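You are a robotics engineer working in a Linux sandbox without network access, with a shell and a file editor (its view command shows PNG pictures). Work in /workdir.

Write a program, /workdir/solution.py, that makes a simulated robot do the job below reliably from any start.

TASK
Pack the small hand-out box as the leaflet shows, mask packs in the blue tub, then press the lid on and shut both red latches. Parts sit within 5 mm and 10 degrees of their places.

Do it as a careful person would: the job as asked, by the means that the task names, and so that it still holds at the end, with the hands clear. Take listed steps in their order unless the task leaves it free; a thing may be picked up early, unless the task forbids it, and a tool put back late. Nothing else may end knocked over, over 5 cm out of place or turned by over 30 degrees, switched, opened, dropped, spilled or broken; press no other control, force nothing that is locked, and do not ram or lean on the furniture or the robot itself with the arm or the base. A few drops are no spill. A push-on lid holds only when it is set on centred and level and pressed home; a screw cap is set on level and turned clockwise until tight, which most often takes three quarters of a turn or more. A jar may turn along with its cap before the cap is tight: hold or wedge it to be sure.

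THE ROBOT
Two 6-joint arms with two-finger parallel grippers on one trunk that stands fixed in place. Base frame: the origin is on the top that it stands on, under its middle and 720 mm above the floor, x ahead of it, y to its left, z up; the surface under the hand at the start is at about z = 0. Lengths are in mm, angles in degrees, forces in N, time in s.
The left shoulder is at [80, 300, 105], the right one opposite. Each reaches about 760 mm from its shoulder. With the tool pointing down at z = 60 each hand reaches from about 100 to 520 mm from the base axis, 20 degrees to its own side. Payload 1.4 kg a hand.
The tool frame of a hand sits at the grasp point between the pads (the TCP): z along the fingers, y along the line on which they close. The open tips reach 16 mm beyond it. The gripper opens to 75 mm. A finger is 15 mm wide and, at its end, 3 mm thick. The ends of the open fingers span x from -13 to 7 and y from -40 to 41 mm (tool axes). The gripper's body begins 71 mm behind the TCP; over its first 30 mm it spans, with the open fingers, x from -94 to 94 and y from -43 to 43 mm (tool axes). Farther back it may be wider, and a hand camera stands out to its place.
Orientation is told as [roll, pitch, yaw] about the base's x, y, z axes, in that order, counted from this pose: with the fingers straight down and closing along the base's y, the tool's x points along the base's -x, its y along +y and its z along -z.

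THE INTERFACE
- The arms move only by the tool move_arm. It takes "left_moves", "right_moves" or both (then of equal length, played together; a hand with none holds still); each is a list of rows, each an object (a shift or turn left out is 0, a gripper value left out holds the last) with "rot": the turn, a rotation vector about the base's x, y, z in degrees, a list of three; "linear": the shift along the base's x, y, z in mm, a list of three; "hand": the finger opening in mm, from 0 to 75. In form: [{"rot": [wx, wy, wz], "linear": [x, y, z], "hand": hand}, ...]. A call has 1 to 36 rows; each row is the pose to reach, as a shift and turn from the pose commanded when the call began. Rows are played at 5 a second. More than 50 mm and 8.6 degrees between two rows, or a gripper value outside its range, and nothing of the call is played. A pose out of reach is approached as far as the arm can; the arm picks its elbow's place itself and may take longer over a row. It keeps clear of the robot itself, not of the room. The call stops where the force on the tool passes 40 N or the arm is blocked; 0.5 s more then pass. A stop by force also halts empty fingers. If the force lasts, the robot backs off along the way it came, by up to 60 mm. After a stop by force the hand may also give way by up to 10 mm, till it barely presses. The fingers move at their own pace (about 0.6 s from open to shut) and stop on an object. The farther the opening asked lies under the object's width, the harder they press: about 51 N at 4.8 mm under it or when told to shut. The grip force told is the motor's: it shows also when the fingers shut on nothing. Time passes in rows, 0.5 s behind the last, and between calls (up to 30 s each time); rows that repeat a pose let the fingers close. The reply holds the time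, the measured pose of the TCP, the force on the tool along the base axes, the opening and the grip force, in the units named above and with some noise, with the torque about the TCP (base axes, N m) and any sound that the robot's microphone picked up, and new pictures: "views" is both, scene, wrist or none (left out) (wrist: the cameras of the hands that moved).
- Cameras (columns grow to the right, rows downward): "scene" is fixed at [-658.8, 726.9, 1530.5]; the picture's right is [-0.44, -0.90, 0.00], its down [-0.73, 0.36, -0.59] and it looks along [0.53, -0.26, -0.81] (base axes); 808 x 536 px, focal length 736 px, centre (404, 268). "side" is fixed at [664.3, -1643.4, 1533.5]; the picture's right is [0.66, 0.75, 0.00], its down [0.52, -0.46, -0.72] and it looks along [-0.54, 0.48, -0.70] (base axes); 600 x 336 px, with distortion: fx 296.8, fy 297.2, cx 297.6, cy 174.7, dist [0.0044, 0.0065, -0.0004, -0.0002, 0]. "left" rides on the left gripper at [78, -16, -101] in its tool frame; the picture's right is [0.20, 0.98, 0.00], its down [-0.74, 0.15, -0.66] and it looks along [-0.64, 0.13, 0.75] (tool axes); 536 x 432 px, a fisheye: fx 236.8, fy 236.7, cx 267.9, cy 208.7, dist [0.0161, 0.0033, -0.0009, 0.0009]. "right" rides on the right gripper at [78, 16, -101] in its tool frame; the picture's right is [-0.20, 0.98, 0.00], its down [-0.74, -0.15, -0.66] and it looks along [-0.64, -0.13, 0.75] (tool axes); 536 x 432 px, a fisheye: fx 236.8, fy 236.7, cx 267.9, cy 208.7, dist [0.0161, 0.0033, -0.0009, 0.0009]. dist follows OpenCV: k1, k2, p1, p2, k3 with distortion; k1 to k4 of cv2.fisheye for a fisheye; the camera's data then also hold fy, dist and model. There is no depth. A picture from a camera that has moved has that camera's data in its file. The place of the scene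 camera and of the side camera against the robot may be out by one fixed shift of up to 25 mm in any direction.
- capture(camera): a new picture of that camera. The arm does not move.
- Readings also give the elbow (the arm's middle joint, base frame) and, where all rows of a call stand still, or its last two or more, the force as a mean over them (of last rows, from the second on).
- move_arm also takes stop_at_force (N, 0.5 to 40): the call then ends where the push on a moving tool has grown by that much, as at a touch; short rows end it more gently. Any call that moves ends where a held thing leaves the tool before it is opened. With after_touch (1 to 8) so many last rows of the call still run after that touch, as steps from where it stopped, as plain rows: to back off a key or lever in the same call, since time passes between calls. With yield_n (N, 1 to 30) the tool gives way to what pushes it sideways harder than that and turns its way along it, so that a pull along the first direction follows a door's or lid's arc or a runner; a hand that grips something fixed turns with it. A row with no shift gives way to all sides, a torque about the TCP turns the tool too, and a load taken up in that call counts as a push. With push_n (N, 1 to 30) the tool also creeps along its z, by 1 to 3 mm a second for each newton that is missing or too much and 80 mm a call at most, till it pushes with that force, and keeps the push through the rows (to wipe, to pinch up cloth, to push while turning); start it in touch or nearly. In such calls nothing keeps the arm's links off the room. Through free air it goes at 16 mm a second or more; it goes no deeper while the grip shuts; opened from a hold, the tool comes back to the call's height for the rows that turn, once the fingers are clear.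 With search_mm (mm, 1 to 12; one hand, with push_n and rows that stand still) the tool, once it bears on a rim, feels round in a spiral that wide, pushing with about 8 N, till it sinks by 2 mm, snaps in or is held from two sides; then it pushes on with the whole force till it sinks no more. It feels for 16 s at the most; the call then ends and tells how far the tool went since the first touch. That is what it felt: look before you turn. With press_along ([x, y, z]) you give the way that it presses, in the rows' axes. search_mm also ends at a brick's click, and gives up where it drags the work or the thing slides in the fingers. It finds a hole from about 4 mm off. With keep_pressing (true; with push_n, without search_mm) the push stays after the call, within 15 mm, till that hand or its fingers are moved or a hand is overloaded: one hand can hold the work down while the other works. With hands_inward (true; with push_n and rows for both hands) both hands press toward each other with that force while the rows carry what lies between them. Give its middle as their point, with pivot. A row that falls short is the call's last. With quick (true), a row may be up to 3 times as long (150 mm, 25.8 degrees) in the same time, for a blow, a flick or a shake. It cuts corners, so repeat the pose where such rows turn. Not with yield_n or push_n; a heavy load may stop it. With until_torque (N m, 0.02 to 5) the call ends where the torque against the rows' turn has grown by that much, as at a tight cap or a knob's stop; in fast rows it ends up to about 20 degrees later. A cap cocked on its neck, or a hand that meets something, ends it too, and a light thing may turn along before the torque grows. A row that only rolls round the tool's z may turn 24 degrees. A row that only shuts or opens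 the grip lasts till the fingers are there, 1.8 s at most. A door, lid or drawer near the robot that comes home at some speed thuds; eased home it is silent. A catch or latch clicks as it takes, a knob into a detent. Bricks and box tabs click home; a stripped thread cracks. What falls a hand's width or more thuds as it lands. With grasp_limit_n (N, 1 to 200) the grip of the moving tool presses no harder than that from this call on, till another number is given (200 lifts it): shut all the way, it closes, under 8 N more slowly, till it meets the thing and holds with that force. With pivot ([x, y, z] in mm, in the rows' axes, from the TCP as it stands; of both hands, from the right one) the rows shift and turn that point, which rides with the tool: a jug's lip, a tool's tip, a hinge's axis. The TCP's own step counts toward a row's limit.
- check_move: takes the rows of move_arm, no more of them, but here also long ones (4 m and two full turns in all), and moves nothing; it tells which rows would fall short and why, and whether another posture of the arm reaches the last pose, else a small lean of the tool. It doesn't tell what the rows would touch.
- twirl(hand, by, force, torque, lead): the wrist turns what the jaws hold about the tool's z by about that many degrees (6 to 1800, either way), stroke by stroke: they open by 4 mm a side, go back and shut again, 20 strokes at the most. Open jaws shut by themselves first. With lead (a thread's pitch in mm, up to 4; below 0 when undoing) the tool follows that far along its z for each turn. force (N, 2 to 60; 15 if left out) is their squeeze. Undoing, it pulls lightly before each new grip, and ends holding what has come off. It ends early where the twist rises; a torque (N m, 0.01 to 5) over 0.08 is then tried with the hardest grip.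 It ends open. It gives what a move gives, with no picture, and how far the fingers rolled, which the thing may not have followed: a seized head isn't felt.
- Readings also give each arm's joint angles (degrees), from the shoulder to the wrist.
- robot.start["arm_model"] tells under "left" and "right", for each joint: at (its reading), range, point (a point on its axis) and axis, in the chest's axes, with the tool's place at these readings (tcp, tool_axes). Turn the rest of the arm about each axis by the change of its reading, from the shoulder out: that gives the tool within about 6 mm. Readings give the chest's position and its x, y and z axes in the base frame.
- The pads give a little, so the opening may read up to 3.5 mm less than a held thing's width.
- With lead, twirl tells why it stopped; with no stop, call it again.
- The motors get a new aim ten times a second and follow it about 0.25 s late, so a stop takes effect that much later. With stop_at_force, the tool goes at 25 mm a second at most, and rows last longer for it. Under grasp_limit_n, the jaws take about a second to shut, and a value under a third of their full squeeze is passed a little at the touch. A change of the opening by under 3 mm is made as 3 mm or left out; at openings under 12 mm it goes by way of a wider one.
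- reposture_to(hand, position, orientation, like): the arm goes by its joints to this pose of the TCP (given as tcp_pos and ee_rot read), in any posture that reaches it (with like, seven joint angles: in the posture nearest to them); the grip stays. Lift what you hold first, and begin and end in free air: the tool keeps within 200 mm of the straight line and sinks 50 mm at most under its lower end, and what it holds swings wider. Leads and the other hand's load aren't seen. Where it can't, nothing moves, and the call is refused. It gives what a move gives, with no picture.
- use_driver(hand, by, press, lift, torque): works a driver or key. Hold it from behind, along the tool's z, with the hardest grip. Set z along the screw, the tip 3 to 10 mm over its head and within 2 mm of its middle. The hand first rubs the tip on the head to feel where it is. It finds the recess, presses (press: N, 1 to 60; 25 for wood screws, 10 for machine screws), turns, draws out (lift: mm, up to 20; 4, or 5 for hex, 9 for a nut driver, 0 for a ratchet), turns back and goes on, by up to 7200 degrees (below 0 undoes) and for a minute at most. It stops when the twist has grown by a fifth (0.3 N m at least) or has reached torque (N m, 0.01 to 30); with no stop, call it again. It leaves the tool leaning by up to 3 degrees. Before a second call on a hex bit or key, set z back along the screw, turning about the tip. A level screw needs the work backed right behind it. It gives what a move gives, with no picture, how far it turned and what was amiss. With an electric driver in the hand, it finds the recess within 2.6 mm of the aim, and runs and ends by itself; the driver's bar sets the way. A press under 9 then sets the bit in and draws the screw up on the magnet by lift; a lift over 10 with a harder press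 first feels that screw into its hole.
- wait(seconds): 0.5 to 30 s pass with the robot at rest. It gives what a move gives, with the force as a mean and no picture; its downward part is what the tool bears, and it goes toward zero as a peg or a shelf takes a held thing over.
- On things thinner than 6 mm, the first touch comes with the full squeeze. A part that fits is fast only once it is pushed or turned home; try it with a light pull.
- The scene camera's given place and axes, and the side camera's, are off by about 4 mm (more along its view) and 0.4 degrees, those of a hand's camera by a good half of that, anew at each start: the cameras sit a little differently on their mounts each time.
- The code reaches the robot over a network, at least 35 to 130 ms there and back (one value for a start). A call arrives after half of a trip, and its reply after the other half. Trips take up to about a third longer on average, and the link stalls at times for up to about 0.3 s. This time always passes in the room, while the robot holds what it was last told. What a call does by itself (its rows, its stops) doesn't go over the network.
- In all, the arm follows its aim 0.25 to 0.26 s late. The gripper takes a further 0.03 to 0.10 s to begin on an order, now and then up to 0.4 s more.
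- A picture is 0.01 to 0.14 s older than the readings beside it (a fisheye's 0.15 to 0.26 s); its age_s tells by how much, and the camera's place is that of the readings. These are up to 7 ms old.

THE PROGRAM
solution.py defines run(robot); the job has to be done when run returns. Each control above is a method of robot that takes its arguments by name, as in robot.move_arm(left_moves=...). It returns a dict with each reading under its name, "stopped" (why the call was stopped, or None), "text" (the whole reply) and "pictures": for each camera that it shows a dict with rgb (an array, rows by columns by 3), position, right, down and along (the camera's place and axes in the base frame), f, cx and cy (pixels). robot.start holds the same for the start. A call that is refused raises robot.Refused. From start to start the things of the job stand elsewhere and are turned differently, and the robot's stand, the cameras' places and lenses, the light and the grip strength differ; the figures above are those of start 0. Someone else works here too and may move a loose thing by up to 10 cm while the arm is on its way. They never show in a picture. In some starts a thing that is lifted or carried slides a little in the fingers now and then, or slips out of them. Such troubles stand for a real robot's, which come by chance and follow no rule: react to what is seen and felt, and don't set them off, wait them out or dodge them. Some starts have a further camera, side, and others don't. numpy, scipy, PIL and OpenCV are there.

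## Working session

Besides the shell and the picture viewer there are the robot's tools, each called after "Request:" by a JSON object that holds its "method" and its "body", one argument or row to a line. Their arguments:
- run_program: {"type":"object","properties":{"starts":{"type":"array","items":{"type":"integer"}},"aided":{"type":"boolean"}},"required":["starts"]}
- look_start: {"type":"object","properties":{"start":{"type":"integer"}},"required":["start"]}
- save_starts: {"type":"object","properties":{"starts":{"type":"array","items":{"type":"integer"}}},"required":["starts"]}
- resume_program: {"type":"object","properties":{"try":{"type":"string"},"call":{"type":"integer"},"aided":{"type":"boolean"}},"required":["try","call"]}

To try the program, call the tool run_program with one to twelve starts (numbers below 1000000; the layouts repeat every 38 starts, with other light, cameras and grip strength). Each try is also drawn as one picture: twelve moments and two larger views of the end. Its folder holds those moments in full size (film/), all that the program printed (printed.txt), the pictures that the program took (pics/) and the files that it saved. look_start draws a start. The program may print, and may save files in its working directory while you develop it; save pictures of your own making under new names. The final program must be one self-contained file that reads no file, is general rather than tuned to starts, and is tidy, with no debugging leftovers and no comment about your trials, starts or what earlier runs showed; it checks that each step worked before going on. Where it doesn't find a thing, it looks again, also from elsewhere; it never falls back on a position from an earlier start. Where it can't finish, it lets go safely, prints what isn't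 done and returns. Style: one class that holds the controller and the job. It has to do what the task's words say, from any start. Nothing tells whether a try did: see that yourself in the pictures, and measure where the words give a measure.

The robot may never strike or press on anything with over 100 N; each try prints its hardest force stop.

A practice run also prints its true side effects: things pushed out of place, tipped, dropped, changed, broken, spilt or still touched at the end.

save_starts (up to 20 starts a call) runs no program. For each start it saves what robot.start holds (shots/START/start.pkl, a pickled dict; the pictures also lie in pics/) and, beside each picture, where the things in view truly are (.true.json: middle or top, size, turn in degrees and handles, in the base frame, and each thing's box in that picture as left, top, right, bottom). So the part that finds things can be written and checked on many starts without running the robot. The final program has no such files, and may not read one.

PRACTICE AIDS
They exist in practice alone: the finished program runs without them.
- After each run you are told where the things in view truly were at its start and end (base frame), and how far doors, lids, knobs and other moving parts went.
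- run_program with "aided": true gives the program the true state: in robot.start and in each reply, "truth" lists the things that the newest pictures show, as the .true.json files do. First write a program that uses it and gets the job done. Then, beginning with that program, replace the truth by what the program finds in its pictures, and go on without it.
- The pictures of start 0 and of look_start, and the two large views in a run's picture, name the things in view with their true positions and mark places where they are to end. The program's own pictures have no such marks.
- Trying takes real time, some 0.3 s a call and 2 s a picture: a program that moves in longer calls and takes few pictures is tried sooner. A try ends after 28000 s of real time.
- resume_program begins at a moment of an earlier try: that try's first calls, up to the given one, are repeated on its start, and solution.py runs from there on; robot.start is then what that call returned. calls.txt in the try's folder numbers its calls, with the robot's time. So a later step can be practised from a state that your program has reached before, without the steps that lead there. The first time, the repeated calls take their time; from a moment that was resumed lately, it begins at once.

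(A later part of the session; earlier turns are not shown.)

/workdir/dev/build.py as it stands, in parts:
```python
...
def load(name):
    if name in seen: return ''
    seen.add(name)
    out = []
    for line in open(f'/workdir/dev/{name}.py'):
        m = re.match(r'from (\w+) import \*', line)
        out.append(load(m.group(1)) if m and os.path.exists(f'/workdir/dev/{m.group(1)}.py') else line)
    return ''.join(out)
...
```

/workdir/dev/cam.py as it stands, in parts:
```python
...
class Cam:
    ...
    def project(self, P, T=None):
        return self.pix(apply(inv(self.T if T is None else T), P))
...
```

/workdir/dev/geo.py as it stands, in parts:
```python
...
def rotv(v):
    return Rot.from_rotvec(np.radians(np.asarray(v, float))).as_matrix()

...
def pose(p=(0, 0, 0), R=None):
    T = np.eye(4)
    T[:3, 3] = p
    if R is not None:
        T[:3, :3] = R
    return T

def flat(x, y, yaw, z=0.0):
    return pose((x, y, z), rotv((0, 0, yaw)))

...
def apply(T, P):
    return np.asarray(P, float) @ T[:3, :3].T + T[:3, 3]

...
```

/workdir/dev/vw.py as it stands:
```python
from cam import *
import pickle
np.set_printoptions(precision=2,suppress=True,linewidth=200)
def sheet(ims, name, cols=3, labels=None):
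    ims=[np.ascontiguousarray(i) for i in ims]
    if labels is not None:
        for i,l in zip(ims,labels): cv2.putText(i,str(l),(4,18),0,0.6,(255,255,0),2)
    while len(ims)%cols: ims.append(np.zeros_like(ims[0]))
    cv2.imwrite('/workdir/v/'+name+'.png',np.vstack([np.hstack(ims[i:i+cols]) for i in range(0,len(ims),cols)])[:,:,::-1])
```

View /workdir/v/a.png

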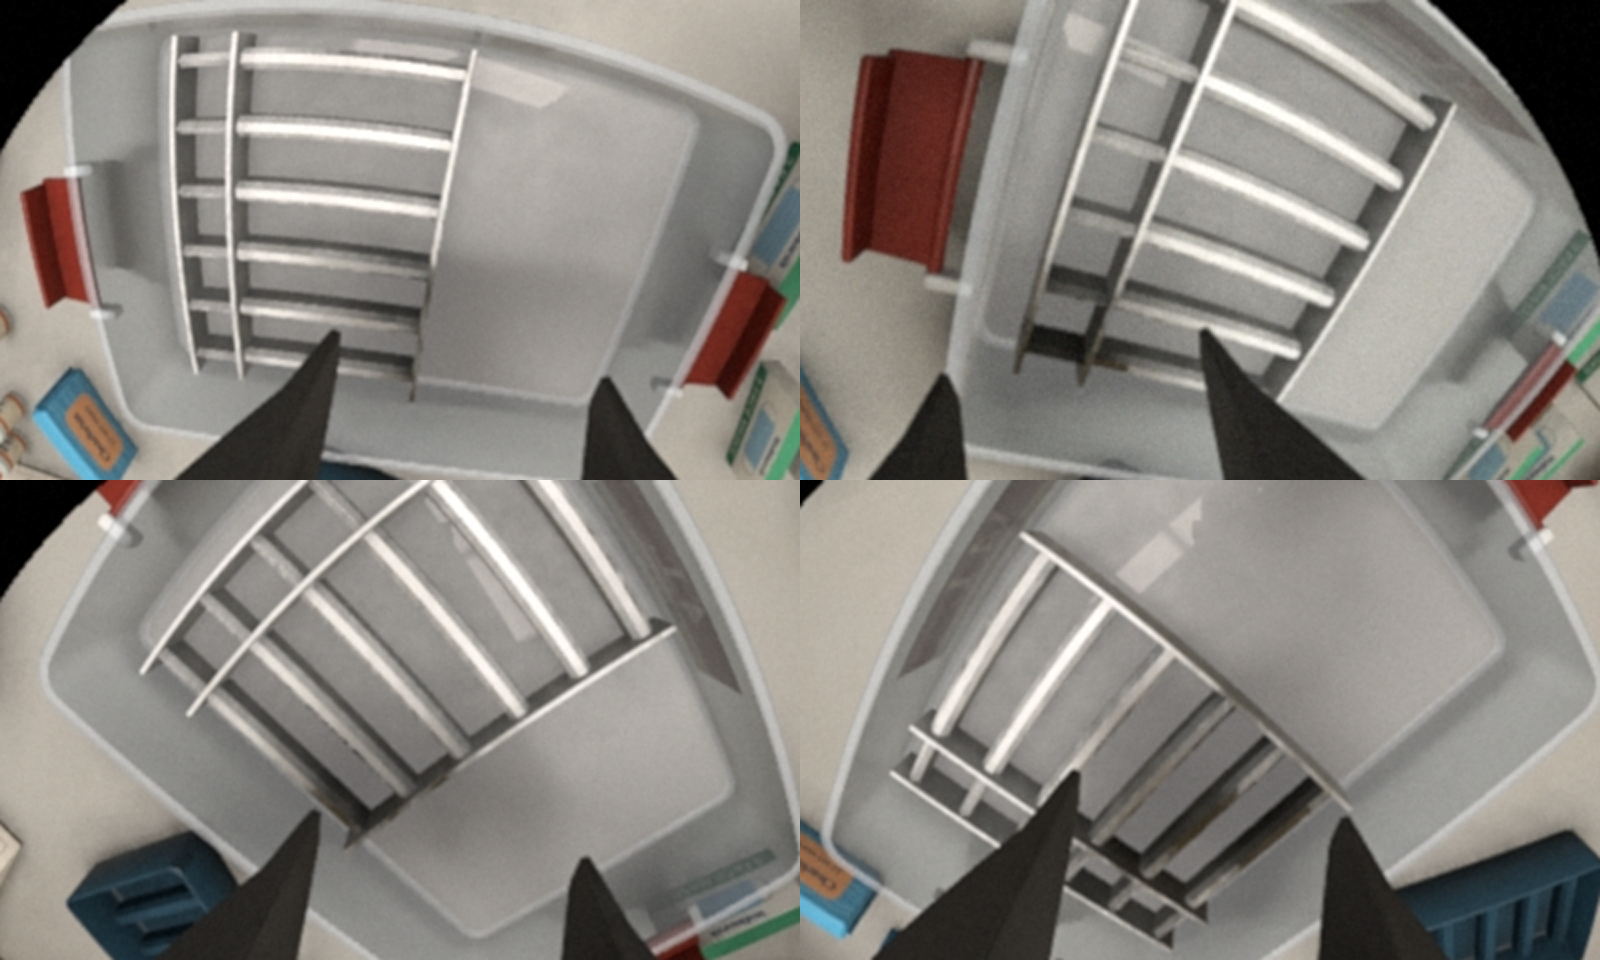

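```bash
cd /workdir/dev; cat >> vw.py <<'EOF'
def polyline(im, cam, P, k=1, off=(0,0), col=(255,0,255), T=None, step=4.0):
    P=np.asarray(P,float); Q=[]
    for a,b in zip(P[:-1],P[1:]):
        n=max(2,int(np.linalg.norm(b-a)/step)); Q+=list(a+(b-a)*np.linspace(0,1,n)[:,None])
    uv=(cam.project(np.array(Q),T)-off+0.5)*k-0.5
    cv2.polylines(im,[np.round(uv*16).astype(np.int32)],False,col,1,cv2.LINE_AA,4)
def rect(l,w,z): return np.array([[l,w,z],[-l,w,z],[-l,-w,z],[l,-w,z],[l,w,z]],float)
def circ(r,z): a=np.linspace(0,2*np.pi,17); return np.c_[r*np.cos(a),r*np.sin(a),0*a+z]
def draw_truth(im,cam,truth,k=1,off=(0,0),T=None):
    for t in truth:
        F=flat(*t['centre'][:2],t['yaw']); s=t['size']
        P=circ(10,66) if 'bottle' in t['name'] else rect(s[0]/2,s[1]/2,s[2])
        polyline(im,cam,apply(F,P),k,off,T=T)
def big(rgb,k=2): return cv2.resize(rgb,None,fx=k,fy=k,interpolation=cv2.INTER_CUBIC)
EOF
python3 -c "
from vw import *
log=pickle.load(open('../runs/005_start3/log.pkl','rb'))
truth=log[0]['r']['truth']
ims=[]
for i in (6,18,29,13):
    e=log[i]; c=Cam(e['r']['pictures'][e['hand']]); im=big(c.rgb[:300],1.5); draw_truth(im,c,truth,1.5); ims.append(im)
c=Cam(log[0]['r']['pictures']['scene']); im=big(c.rgb[150:450,100:636],1.5); draw_truth(im,c,truth,1.5,(100,150)); ims.append(im)
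import json
c=Cam(pickle.load(open('../shots/8/start.pkl','rb'))['pictures']['scene']); im=big(c.rgb[150:450,150:686],1.5); draw_truth(im,c,json.load(open('../shots/8/pics/000_scene.true.json'))['things'],1.5,(150,150)); ims.append(im)
sheet(ims,'a',2)
"
```

```text
(no output)
```

View /workdir/v/a.png

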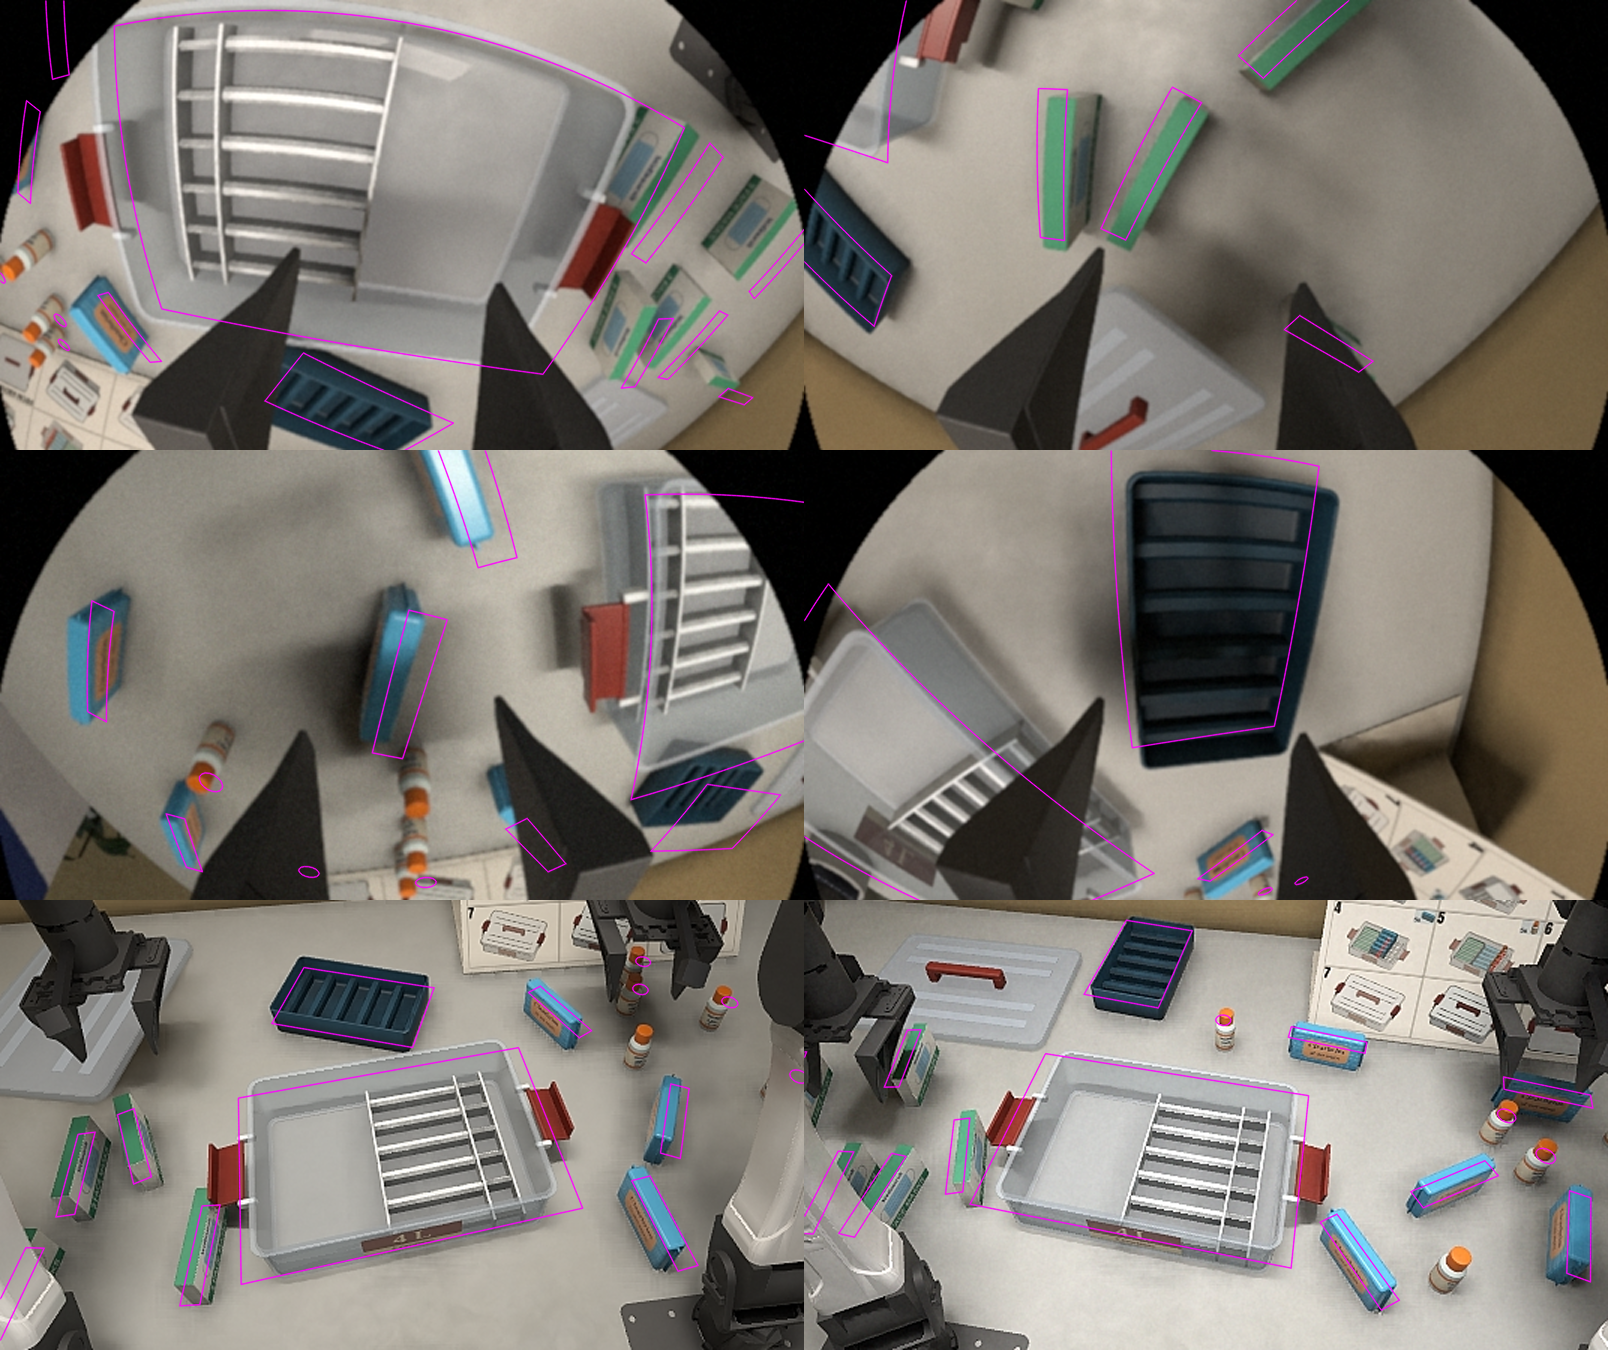

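```bash
cd /workdir/dev; cat > ba0.py <<'EOF'
from vw import *
from scipy.optimize import least_squares
log=pickle.load(open('../runs/005_start3/log.pkl','rb'))
obs={6:((30,0),2,(0,0),dict(Cm=(175,37),Cp=(195,372),Bm=(234,33),Bp=(241,377),Am=(474,50),Ap=(413,400),Ppm=(66,170),Ppp=(92,314),Pmm=(746,264),Pmp=(682,392),Lpm=(22,193),Lpp=(50,307),Lmm=(786,293),Lmp=(727,399),Rmm=(781,128),Rpp=(130,428),Fmm=(695,120),Fmp=(585,401))),
28:((130,0),2,(800,0),dict(Cp=(1019,372),Bp=(1083,383),Am=(1453,104),Ppm=(969,47),Ppp=(926,282),Pmm=(1562,337),Pmp=(1482,434),Lpm=(862,57),Lpp=(842,260),Fmm=(1532,203),Fmp=(1378,427))),
8:((40,0),2,(0,480),dict(Cp=(142,672),Bp=(190,714),Ap=(348,846),Am=(675,628),Ppp=(100,520),Rpp=(45,672),Fmm=(730,788),Fmp=(474,936))),
5:((60,20),2,(800,480),dict(Am=(1022,535),Ap=(1352,808),Bm=(910,728),Cm=(893,772),Bp=(1207,921),Cp=(1172,947),Pmp=(1550,536),Rmp=(1595,690),Rpm=(830,845),Fmp=(1500,650))),
0:((230,230),4,(0,720),dict(Ap=(458,910),Bp=(691,870),Bm=(799,1253),Cp=(757,858),Cm=(878,1235),Ppp=(890,895),Ppm=(950,1047),Pmp=(115,1032),Pmm=(113,1211),Lpp=(958,884),Lpm=(1012,1012),Lmp=(37,1050),Lmm=(34,1186),Rmp=(152,892),Rpp=(815,780),Rpm=(958,1183),Rmm=(160,1335),Fmp=(200,994)))}
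names=['xa','xb','xc','wl','wz','py','pz','lx','ly','lz','rx','ry','rz','fx','fy','px']
g0=np.array([-13,91,124,95,35,42,60,195,35,75,146,103,75,130,88,163.])
def pt(n,g):
    G=dict(zip(names,g)); sg={'p':1,'m':-1}
    if n[0] in 'ABC': return [G['x'+n[0].lower()],sg[n[1]]*G['wl'],G['wz']]
    k=n[0].lower()
    return [sg[n[1]]*G[k+'x'],sg[n[2]]*G[k+'y'],G.get(k+'z',2)]
cams={i:Cam(log[i]['r']['pictures'][log[i].get('hand','scene')]) for i in obs}
B=flat(275,5,-84)
def res(x):
    g=x[:len(g0)]; out=[(g[-1]-163)*2]
    for j,(i,(o,k,t,P)) in enumerate(obs.items()):
        d=x[len(g0)+6*j:][:6]; c=cams[i]; T=pose(c.T[:3,3]+d[:3],rotv(d[3:])@c.T[:3,:3])
        out+=list(d/[20,20,20,6,6,6])
        for n,uv in P.items():
            out+=list(c.project(apply(B,pt(n,g)),T)-((np.array(uv)-t+0.5)/k-0.5+o))
    return np.array(out)
s=least_squares(res,np.r_[g0,np.zeros(30)],loss='soft_l1')
print(dict(zip(names,s.x.round(1).tolist()))); print(s.x[len(g0):].reshape(-1,6)); print(np.sqrt(np.mean(s.fun**2)))
EOF
python3 ba0.py
```

```text
{'xa': -21.4, 'xb': 86.9, 'xc': 118.8, 'wl': 97.6, 'wz': 23.6, 'py': 40.1, 'pz': 56.6, 'lx': 191.1, 'ly': 33.2, 'lz': 63.0, 'rx': 145.8, 'ry': 103.3, 'rz': 65.9, 'fx': 137.6, 'fy': 95.9, 'px': 163.0}
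[[ 10.07   8.47  -8.97   3.61   2.27   0.27]
 [ -8.42   3.64  -8.18   3.66  -1.64  -0.65]
 [  8.48   8.38 -14.16   4.13   1.99   0.56]
 [  9.66   7.88  -3.35   3.56   1.     0.92]
 [-20.99  -5.81 -13.68  -0.28  -0.41   0.63]]
0.808167776189689
```

```bash
cd /workdir/dev; python3 -c "
from vw import *
for h in ('left','right'):
  ims=[cv2.resize(pickle.load(open(f'../shots/{s}/start.pkl','rb'))['pictures'][h]['rgb'][:300],None,fx=0.6,fy=0.6,interpolation=cv2.INTER_AREA) for s in range(38)]
  sheet(ims,h,5,range(38))
"
```

```text
(no output)
```

View /workdir/v/left.png

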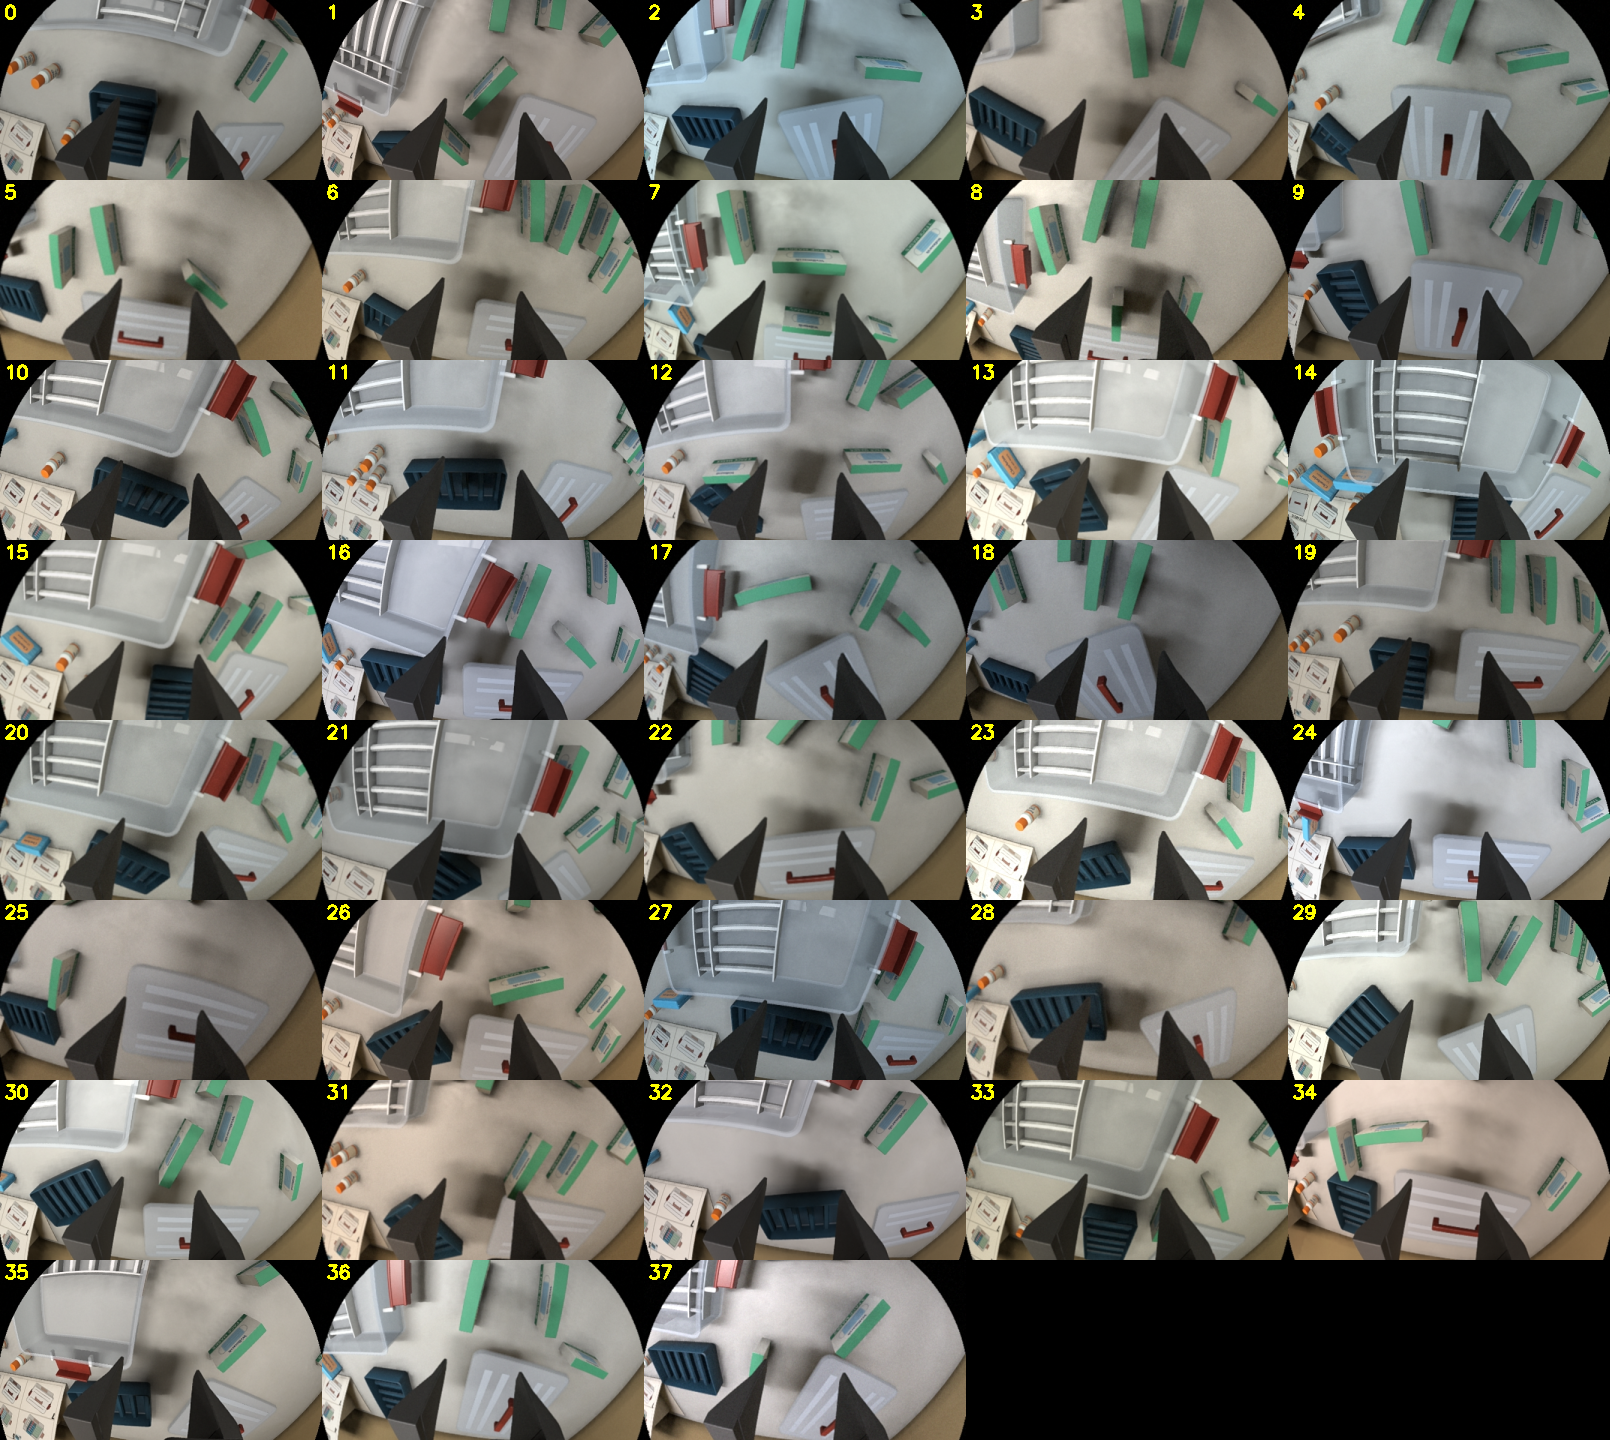

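View /workdir/v/right.png

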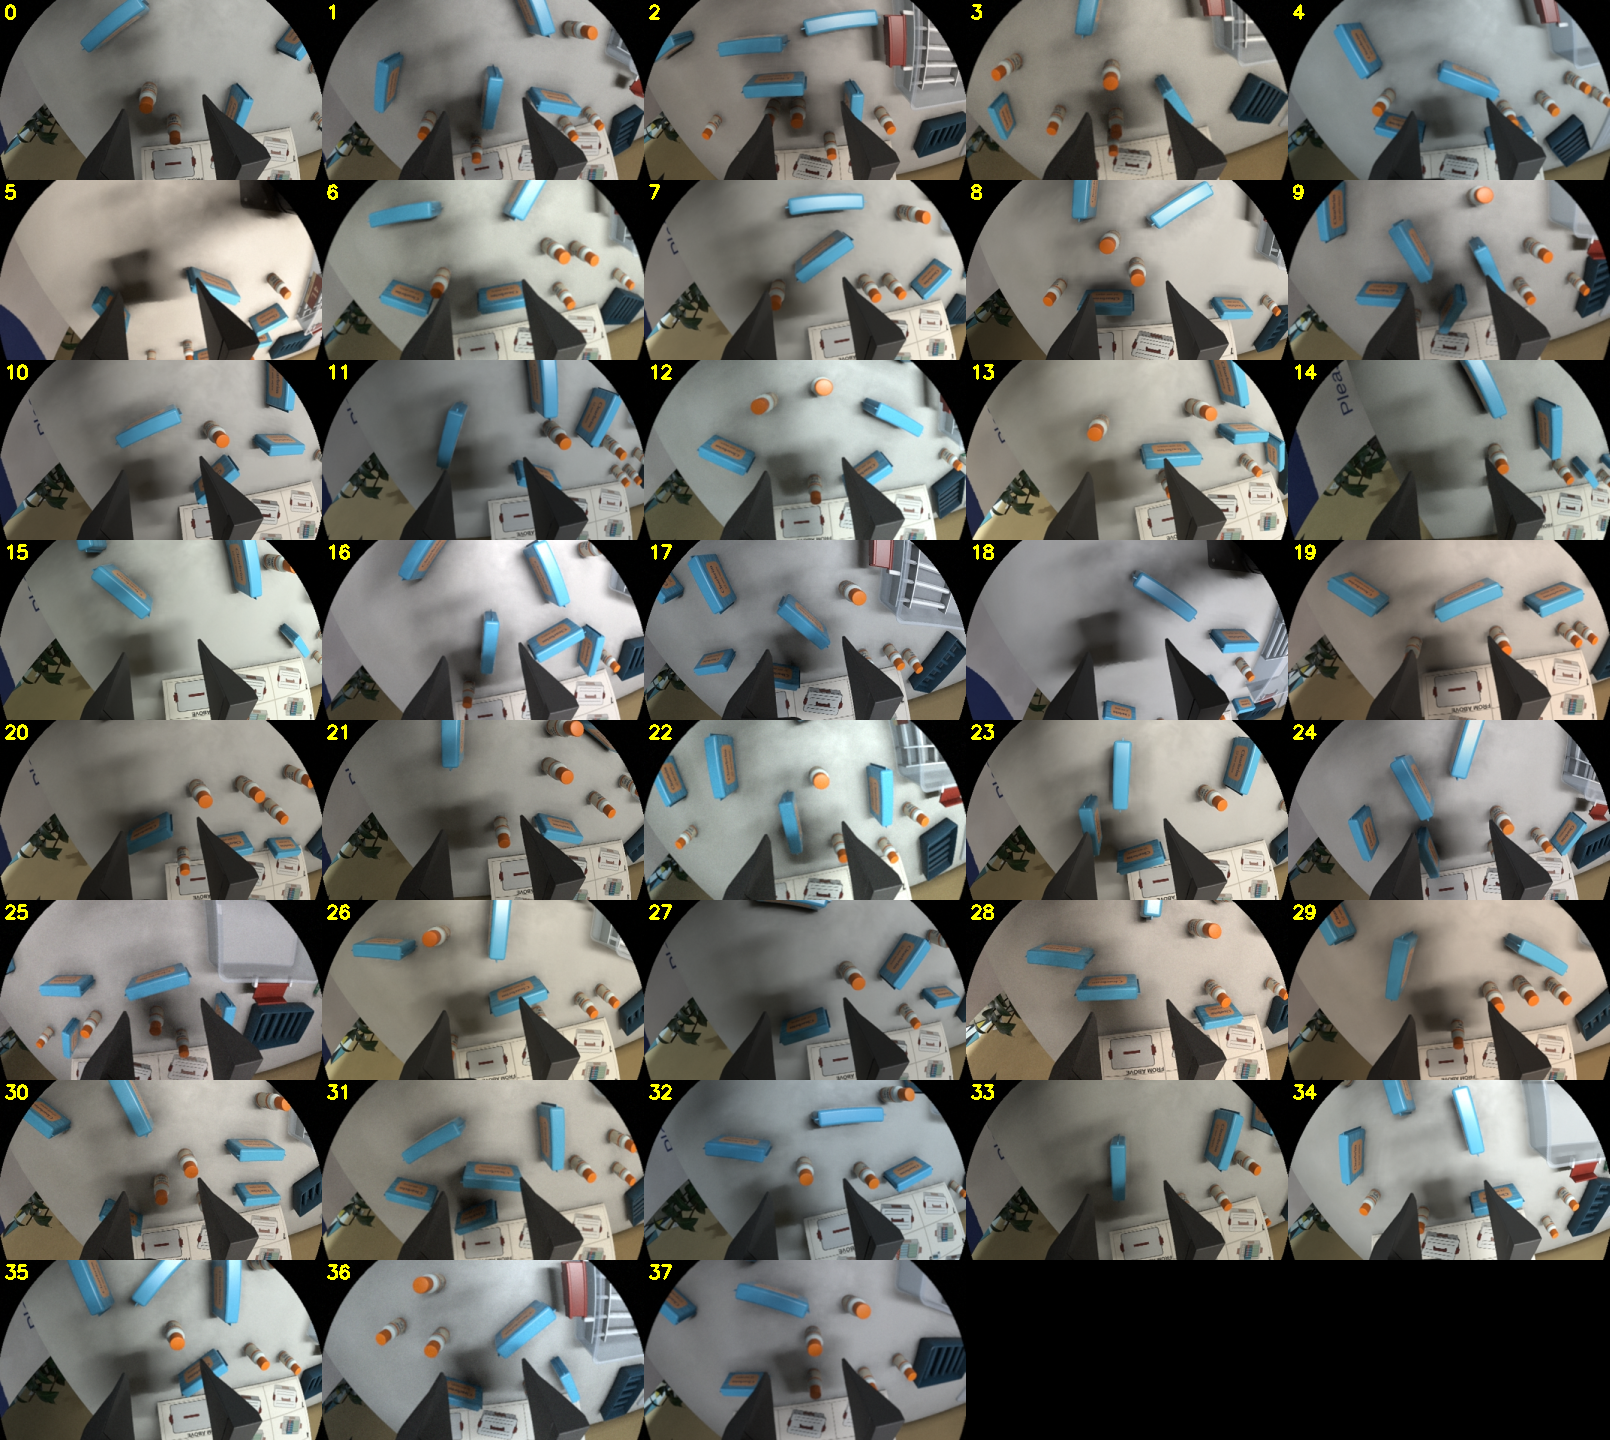

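```bash
cd /workdir/dev; cat >> vw.py <<'EOF'
import json,glob
def truth_of(s):
    seen={}
    for f in glob.glob(f'/workdir/shots/{s%38}/pics/*.true.json'):
        for t in json.load(open(f))['things']: seen[(t['name'],tuple(t['centre']))]=t
    return list(seen.values())
EOF
python3 -c "
from vw import *
ims=[]
K=0.2
for s in range(38):
    im=np.full((170,320,3),255,np.uint8)
    def P(p): p=np.array(p); return np.round(np.c_[160-p[:,1]*K,155-p[:,0]*K]*16).astype(np.int32)
    for t in truth_of(s):
        F=flat(*t['centre'][:2],t['yaw']); z=t['size']
        col={'face':(0,160,0),'hand':(90,90,90),'mask':(0,0,120)}.get(t['name'][:4],(0,150,255) if 'wipes' in t['name'] else (255,120,0))
        cv2.polylines(im,[P(apply(F,rect(z[0]/2,z[1]/2,0)))],True,col,1,cv2.LINE_AA,4)
        if 'hand' in t['name']:
            cv2.polylines(im,[P(apply(F,rect(70,95,0)+[50,0,0]))],True,col,1,cv2.LINE_AA,4)
            for sg in (1,-1): cv2.polylines(im,[P(apply(F,rect(18,33,0)+[175*sg,0,0]))],True,(255,0,0),1,cv2.LINE_AA,4)
    for y in (300,-300):
        cv2.polylines(im,[P(circ(35,0)+[60,y,0])],True,(0,0,0),1,cv2.LINE_AA,4); cv2.polylines(im,[P(circ(450,0)+[60,y,0])],True,(220,220,220),1,cv2.LINE_AA,4)
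    cv2.polylines(im,[P(circ(45,0))],True,(0,0,0),1,cv2.LINE_AA,4)
    cv2.putText(im,str(s),(4,16),0,0.5,(0,0,0),1)
    ims.append(im)
sheet(ims,'a',5)
for n in ('face','wipes','bottle','tub'):
    h=np.array([60,300 if n in('face','tub') else -300])
    r=np.array([np.linalg.norm(t['centre'][:2]-h) for s in range(38) for t in truth_of(s) if n in t['name']])
    print(n,len(r),np.percentile(r,[0,5,25,50,75,90,95,100]), np.sort(r)[-8:])
"
```

```text
face 190 [110.05 142.73 225.14 297.54 386.25 453.69 503.65 605.19] [515.02 516.25 518.06 525.98 527.83 528.83 539.39 605.19]
wipes 190 [109.77 147.09 253.08 327.56 410.29 468.89 497.57 631.22] [515.6  521.52 532.88 553.65 556.29 574.2  611.66 631.22]
bottle 152 [106.25 191.71 339.29 426.96 488.09 544.84 586.55 690.9 ] [588.69 609.74 614.5  645.06 662.8  663.5  688.81 690.9 ]
tub 38 [463.18 469.65 515.83 532.76 593.54 614.45 629.24 663.69] [597.78 599.27 603.68 613.09 617.61 628.66 632.56 663.69]
```

View /workdir/v/a.png

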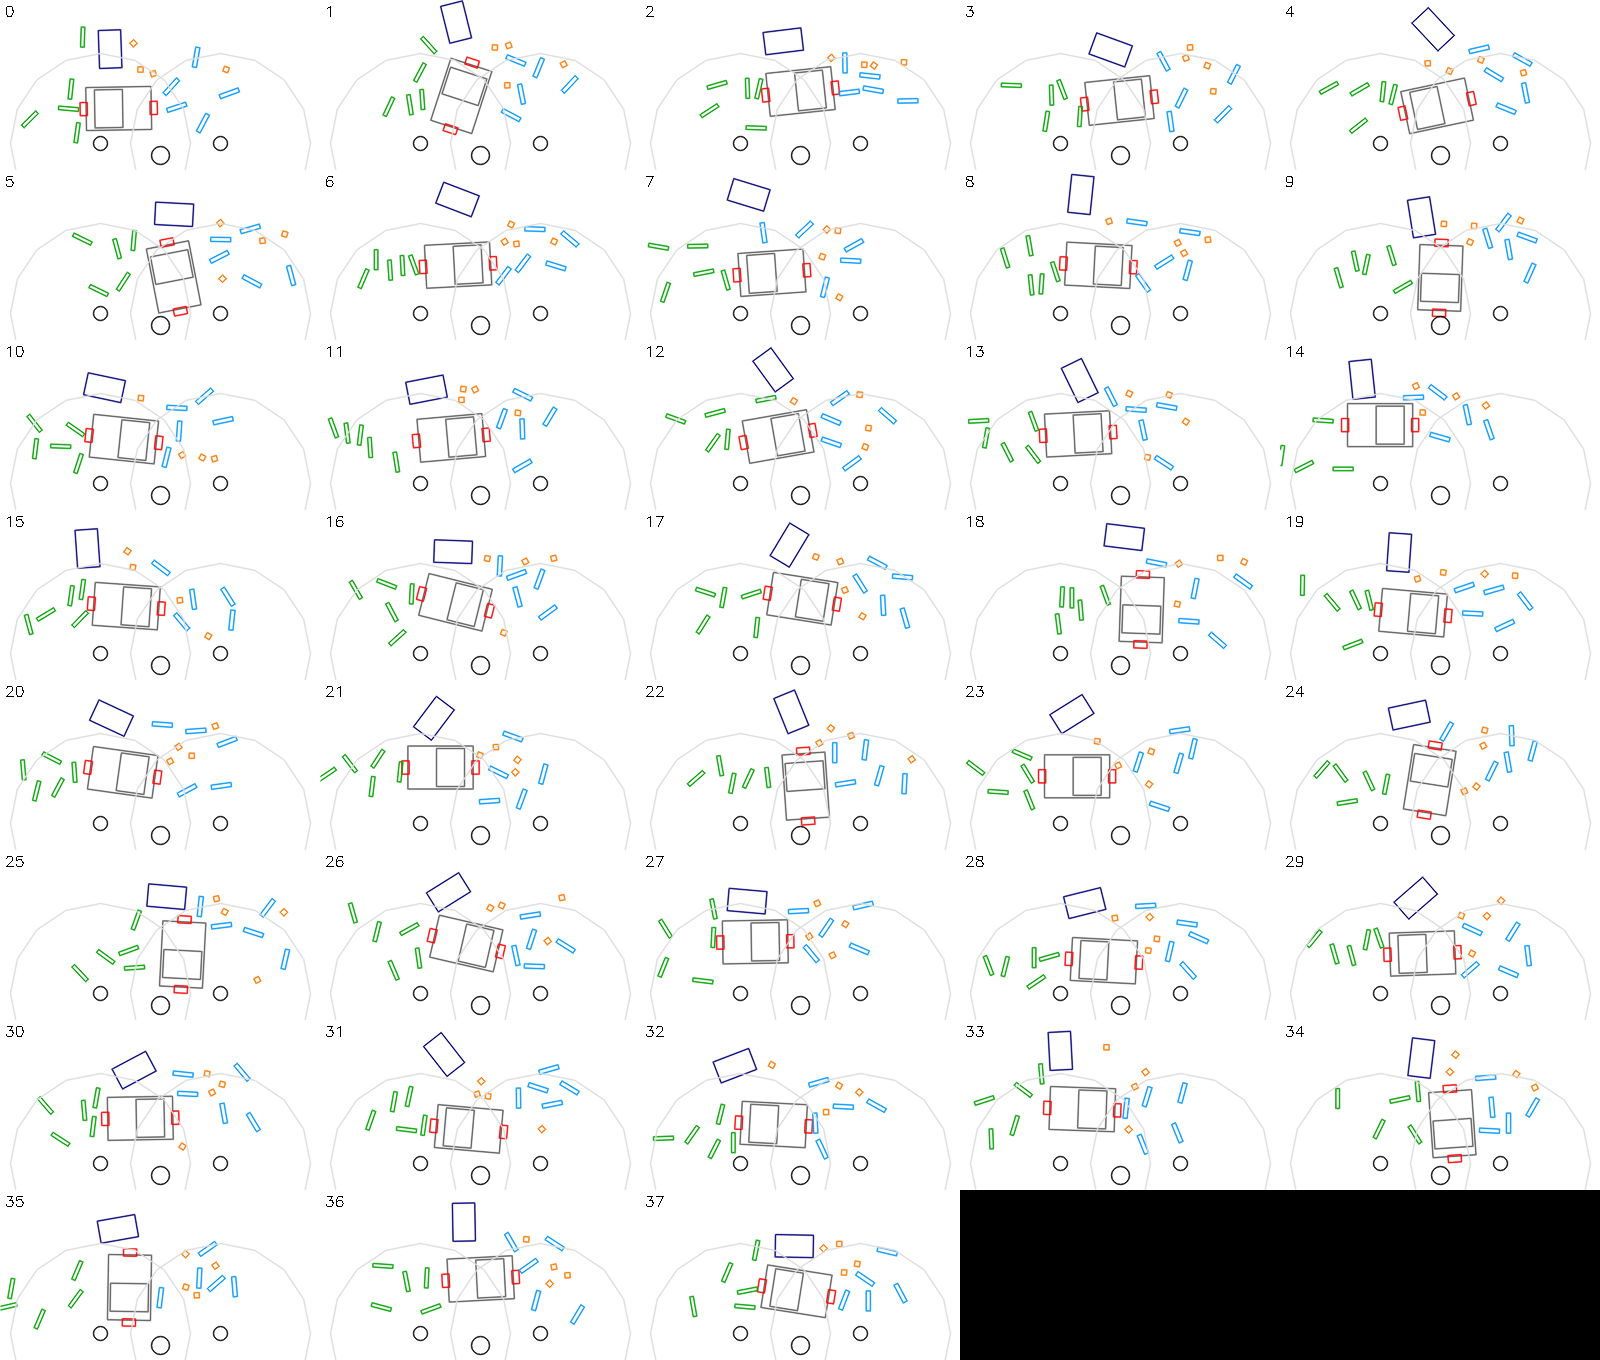

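```bash
cd /workdir/dev; python3 -c "
from vw import *
log=pickle.load(open('../runs/005_start3/log.pkl','rb'))
def crop(rgb,x0,y0,g=1,w=130,h=130,k=3):
    return (255*(cv2.resize(rgb[y0:y0+h,x0:x0+w],None,fx=k,fy=k,interpolation=cv2.INTER_CUBIC)/255.)**g).astype(np.uint8)
L=lambda i: log[i]['r']['pictures'][log[i].get('hand','scene')]['rgb']
S=lambda s,h: pickle.load(open(f'../shots/{s}/start.pkl','rb'))['pictures'][h]['rgb']
sheet([crop(S(7,'left'),205,70),crop(S(26,'left'),275,80),crop(S(19,'right'),235,30),crop(S(2,'right'),255,0),
crop(L(29),200,75),crop(L(30),320,70),crop(S(1,'right'),380,0),crop(L(22),90,0),
crop(L(12),190,15,0.55),crop(L(11),200,100,0.55),crop(L(15),225,100),crop(L(29),360,70),
crop(L(0),90,130,0.6),crop(S(8,'scene'),140,190,0.6),crop(S(1,'scene'),590,60,0.6),crop(S(12,'scene'),330,200,0.6)],'a',4)
"
```

```text
(no output)
```

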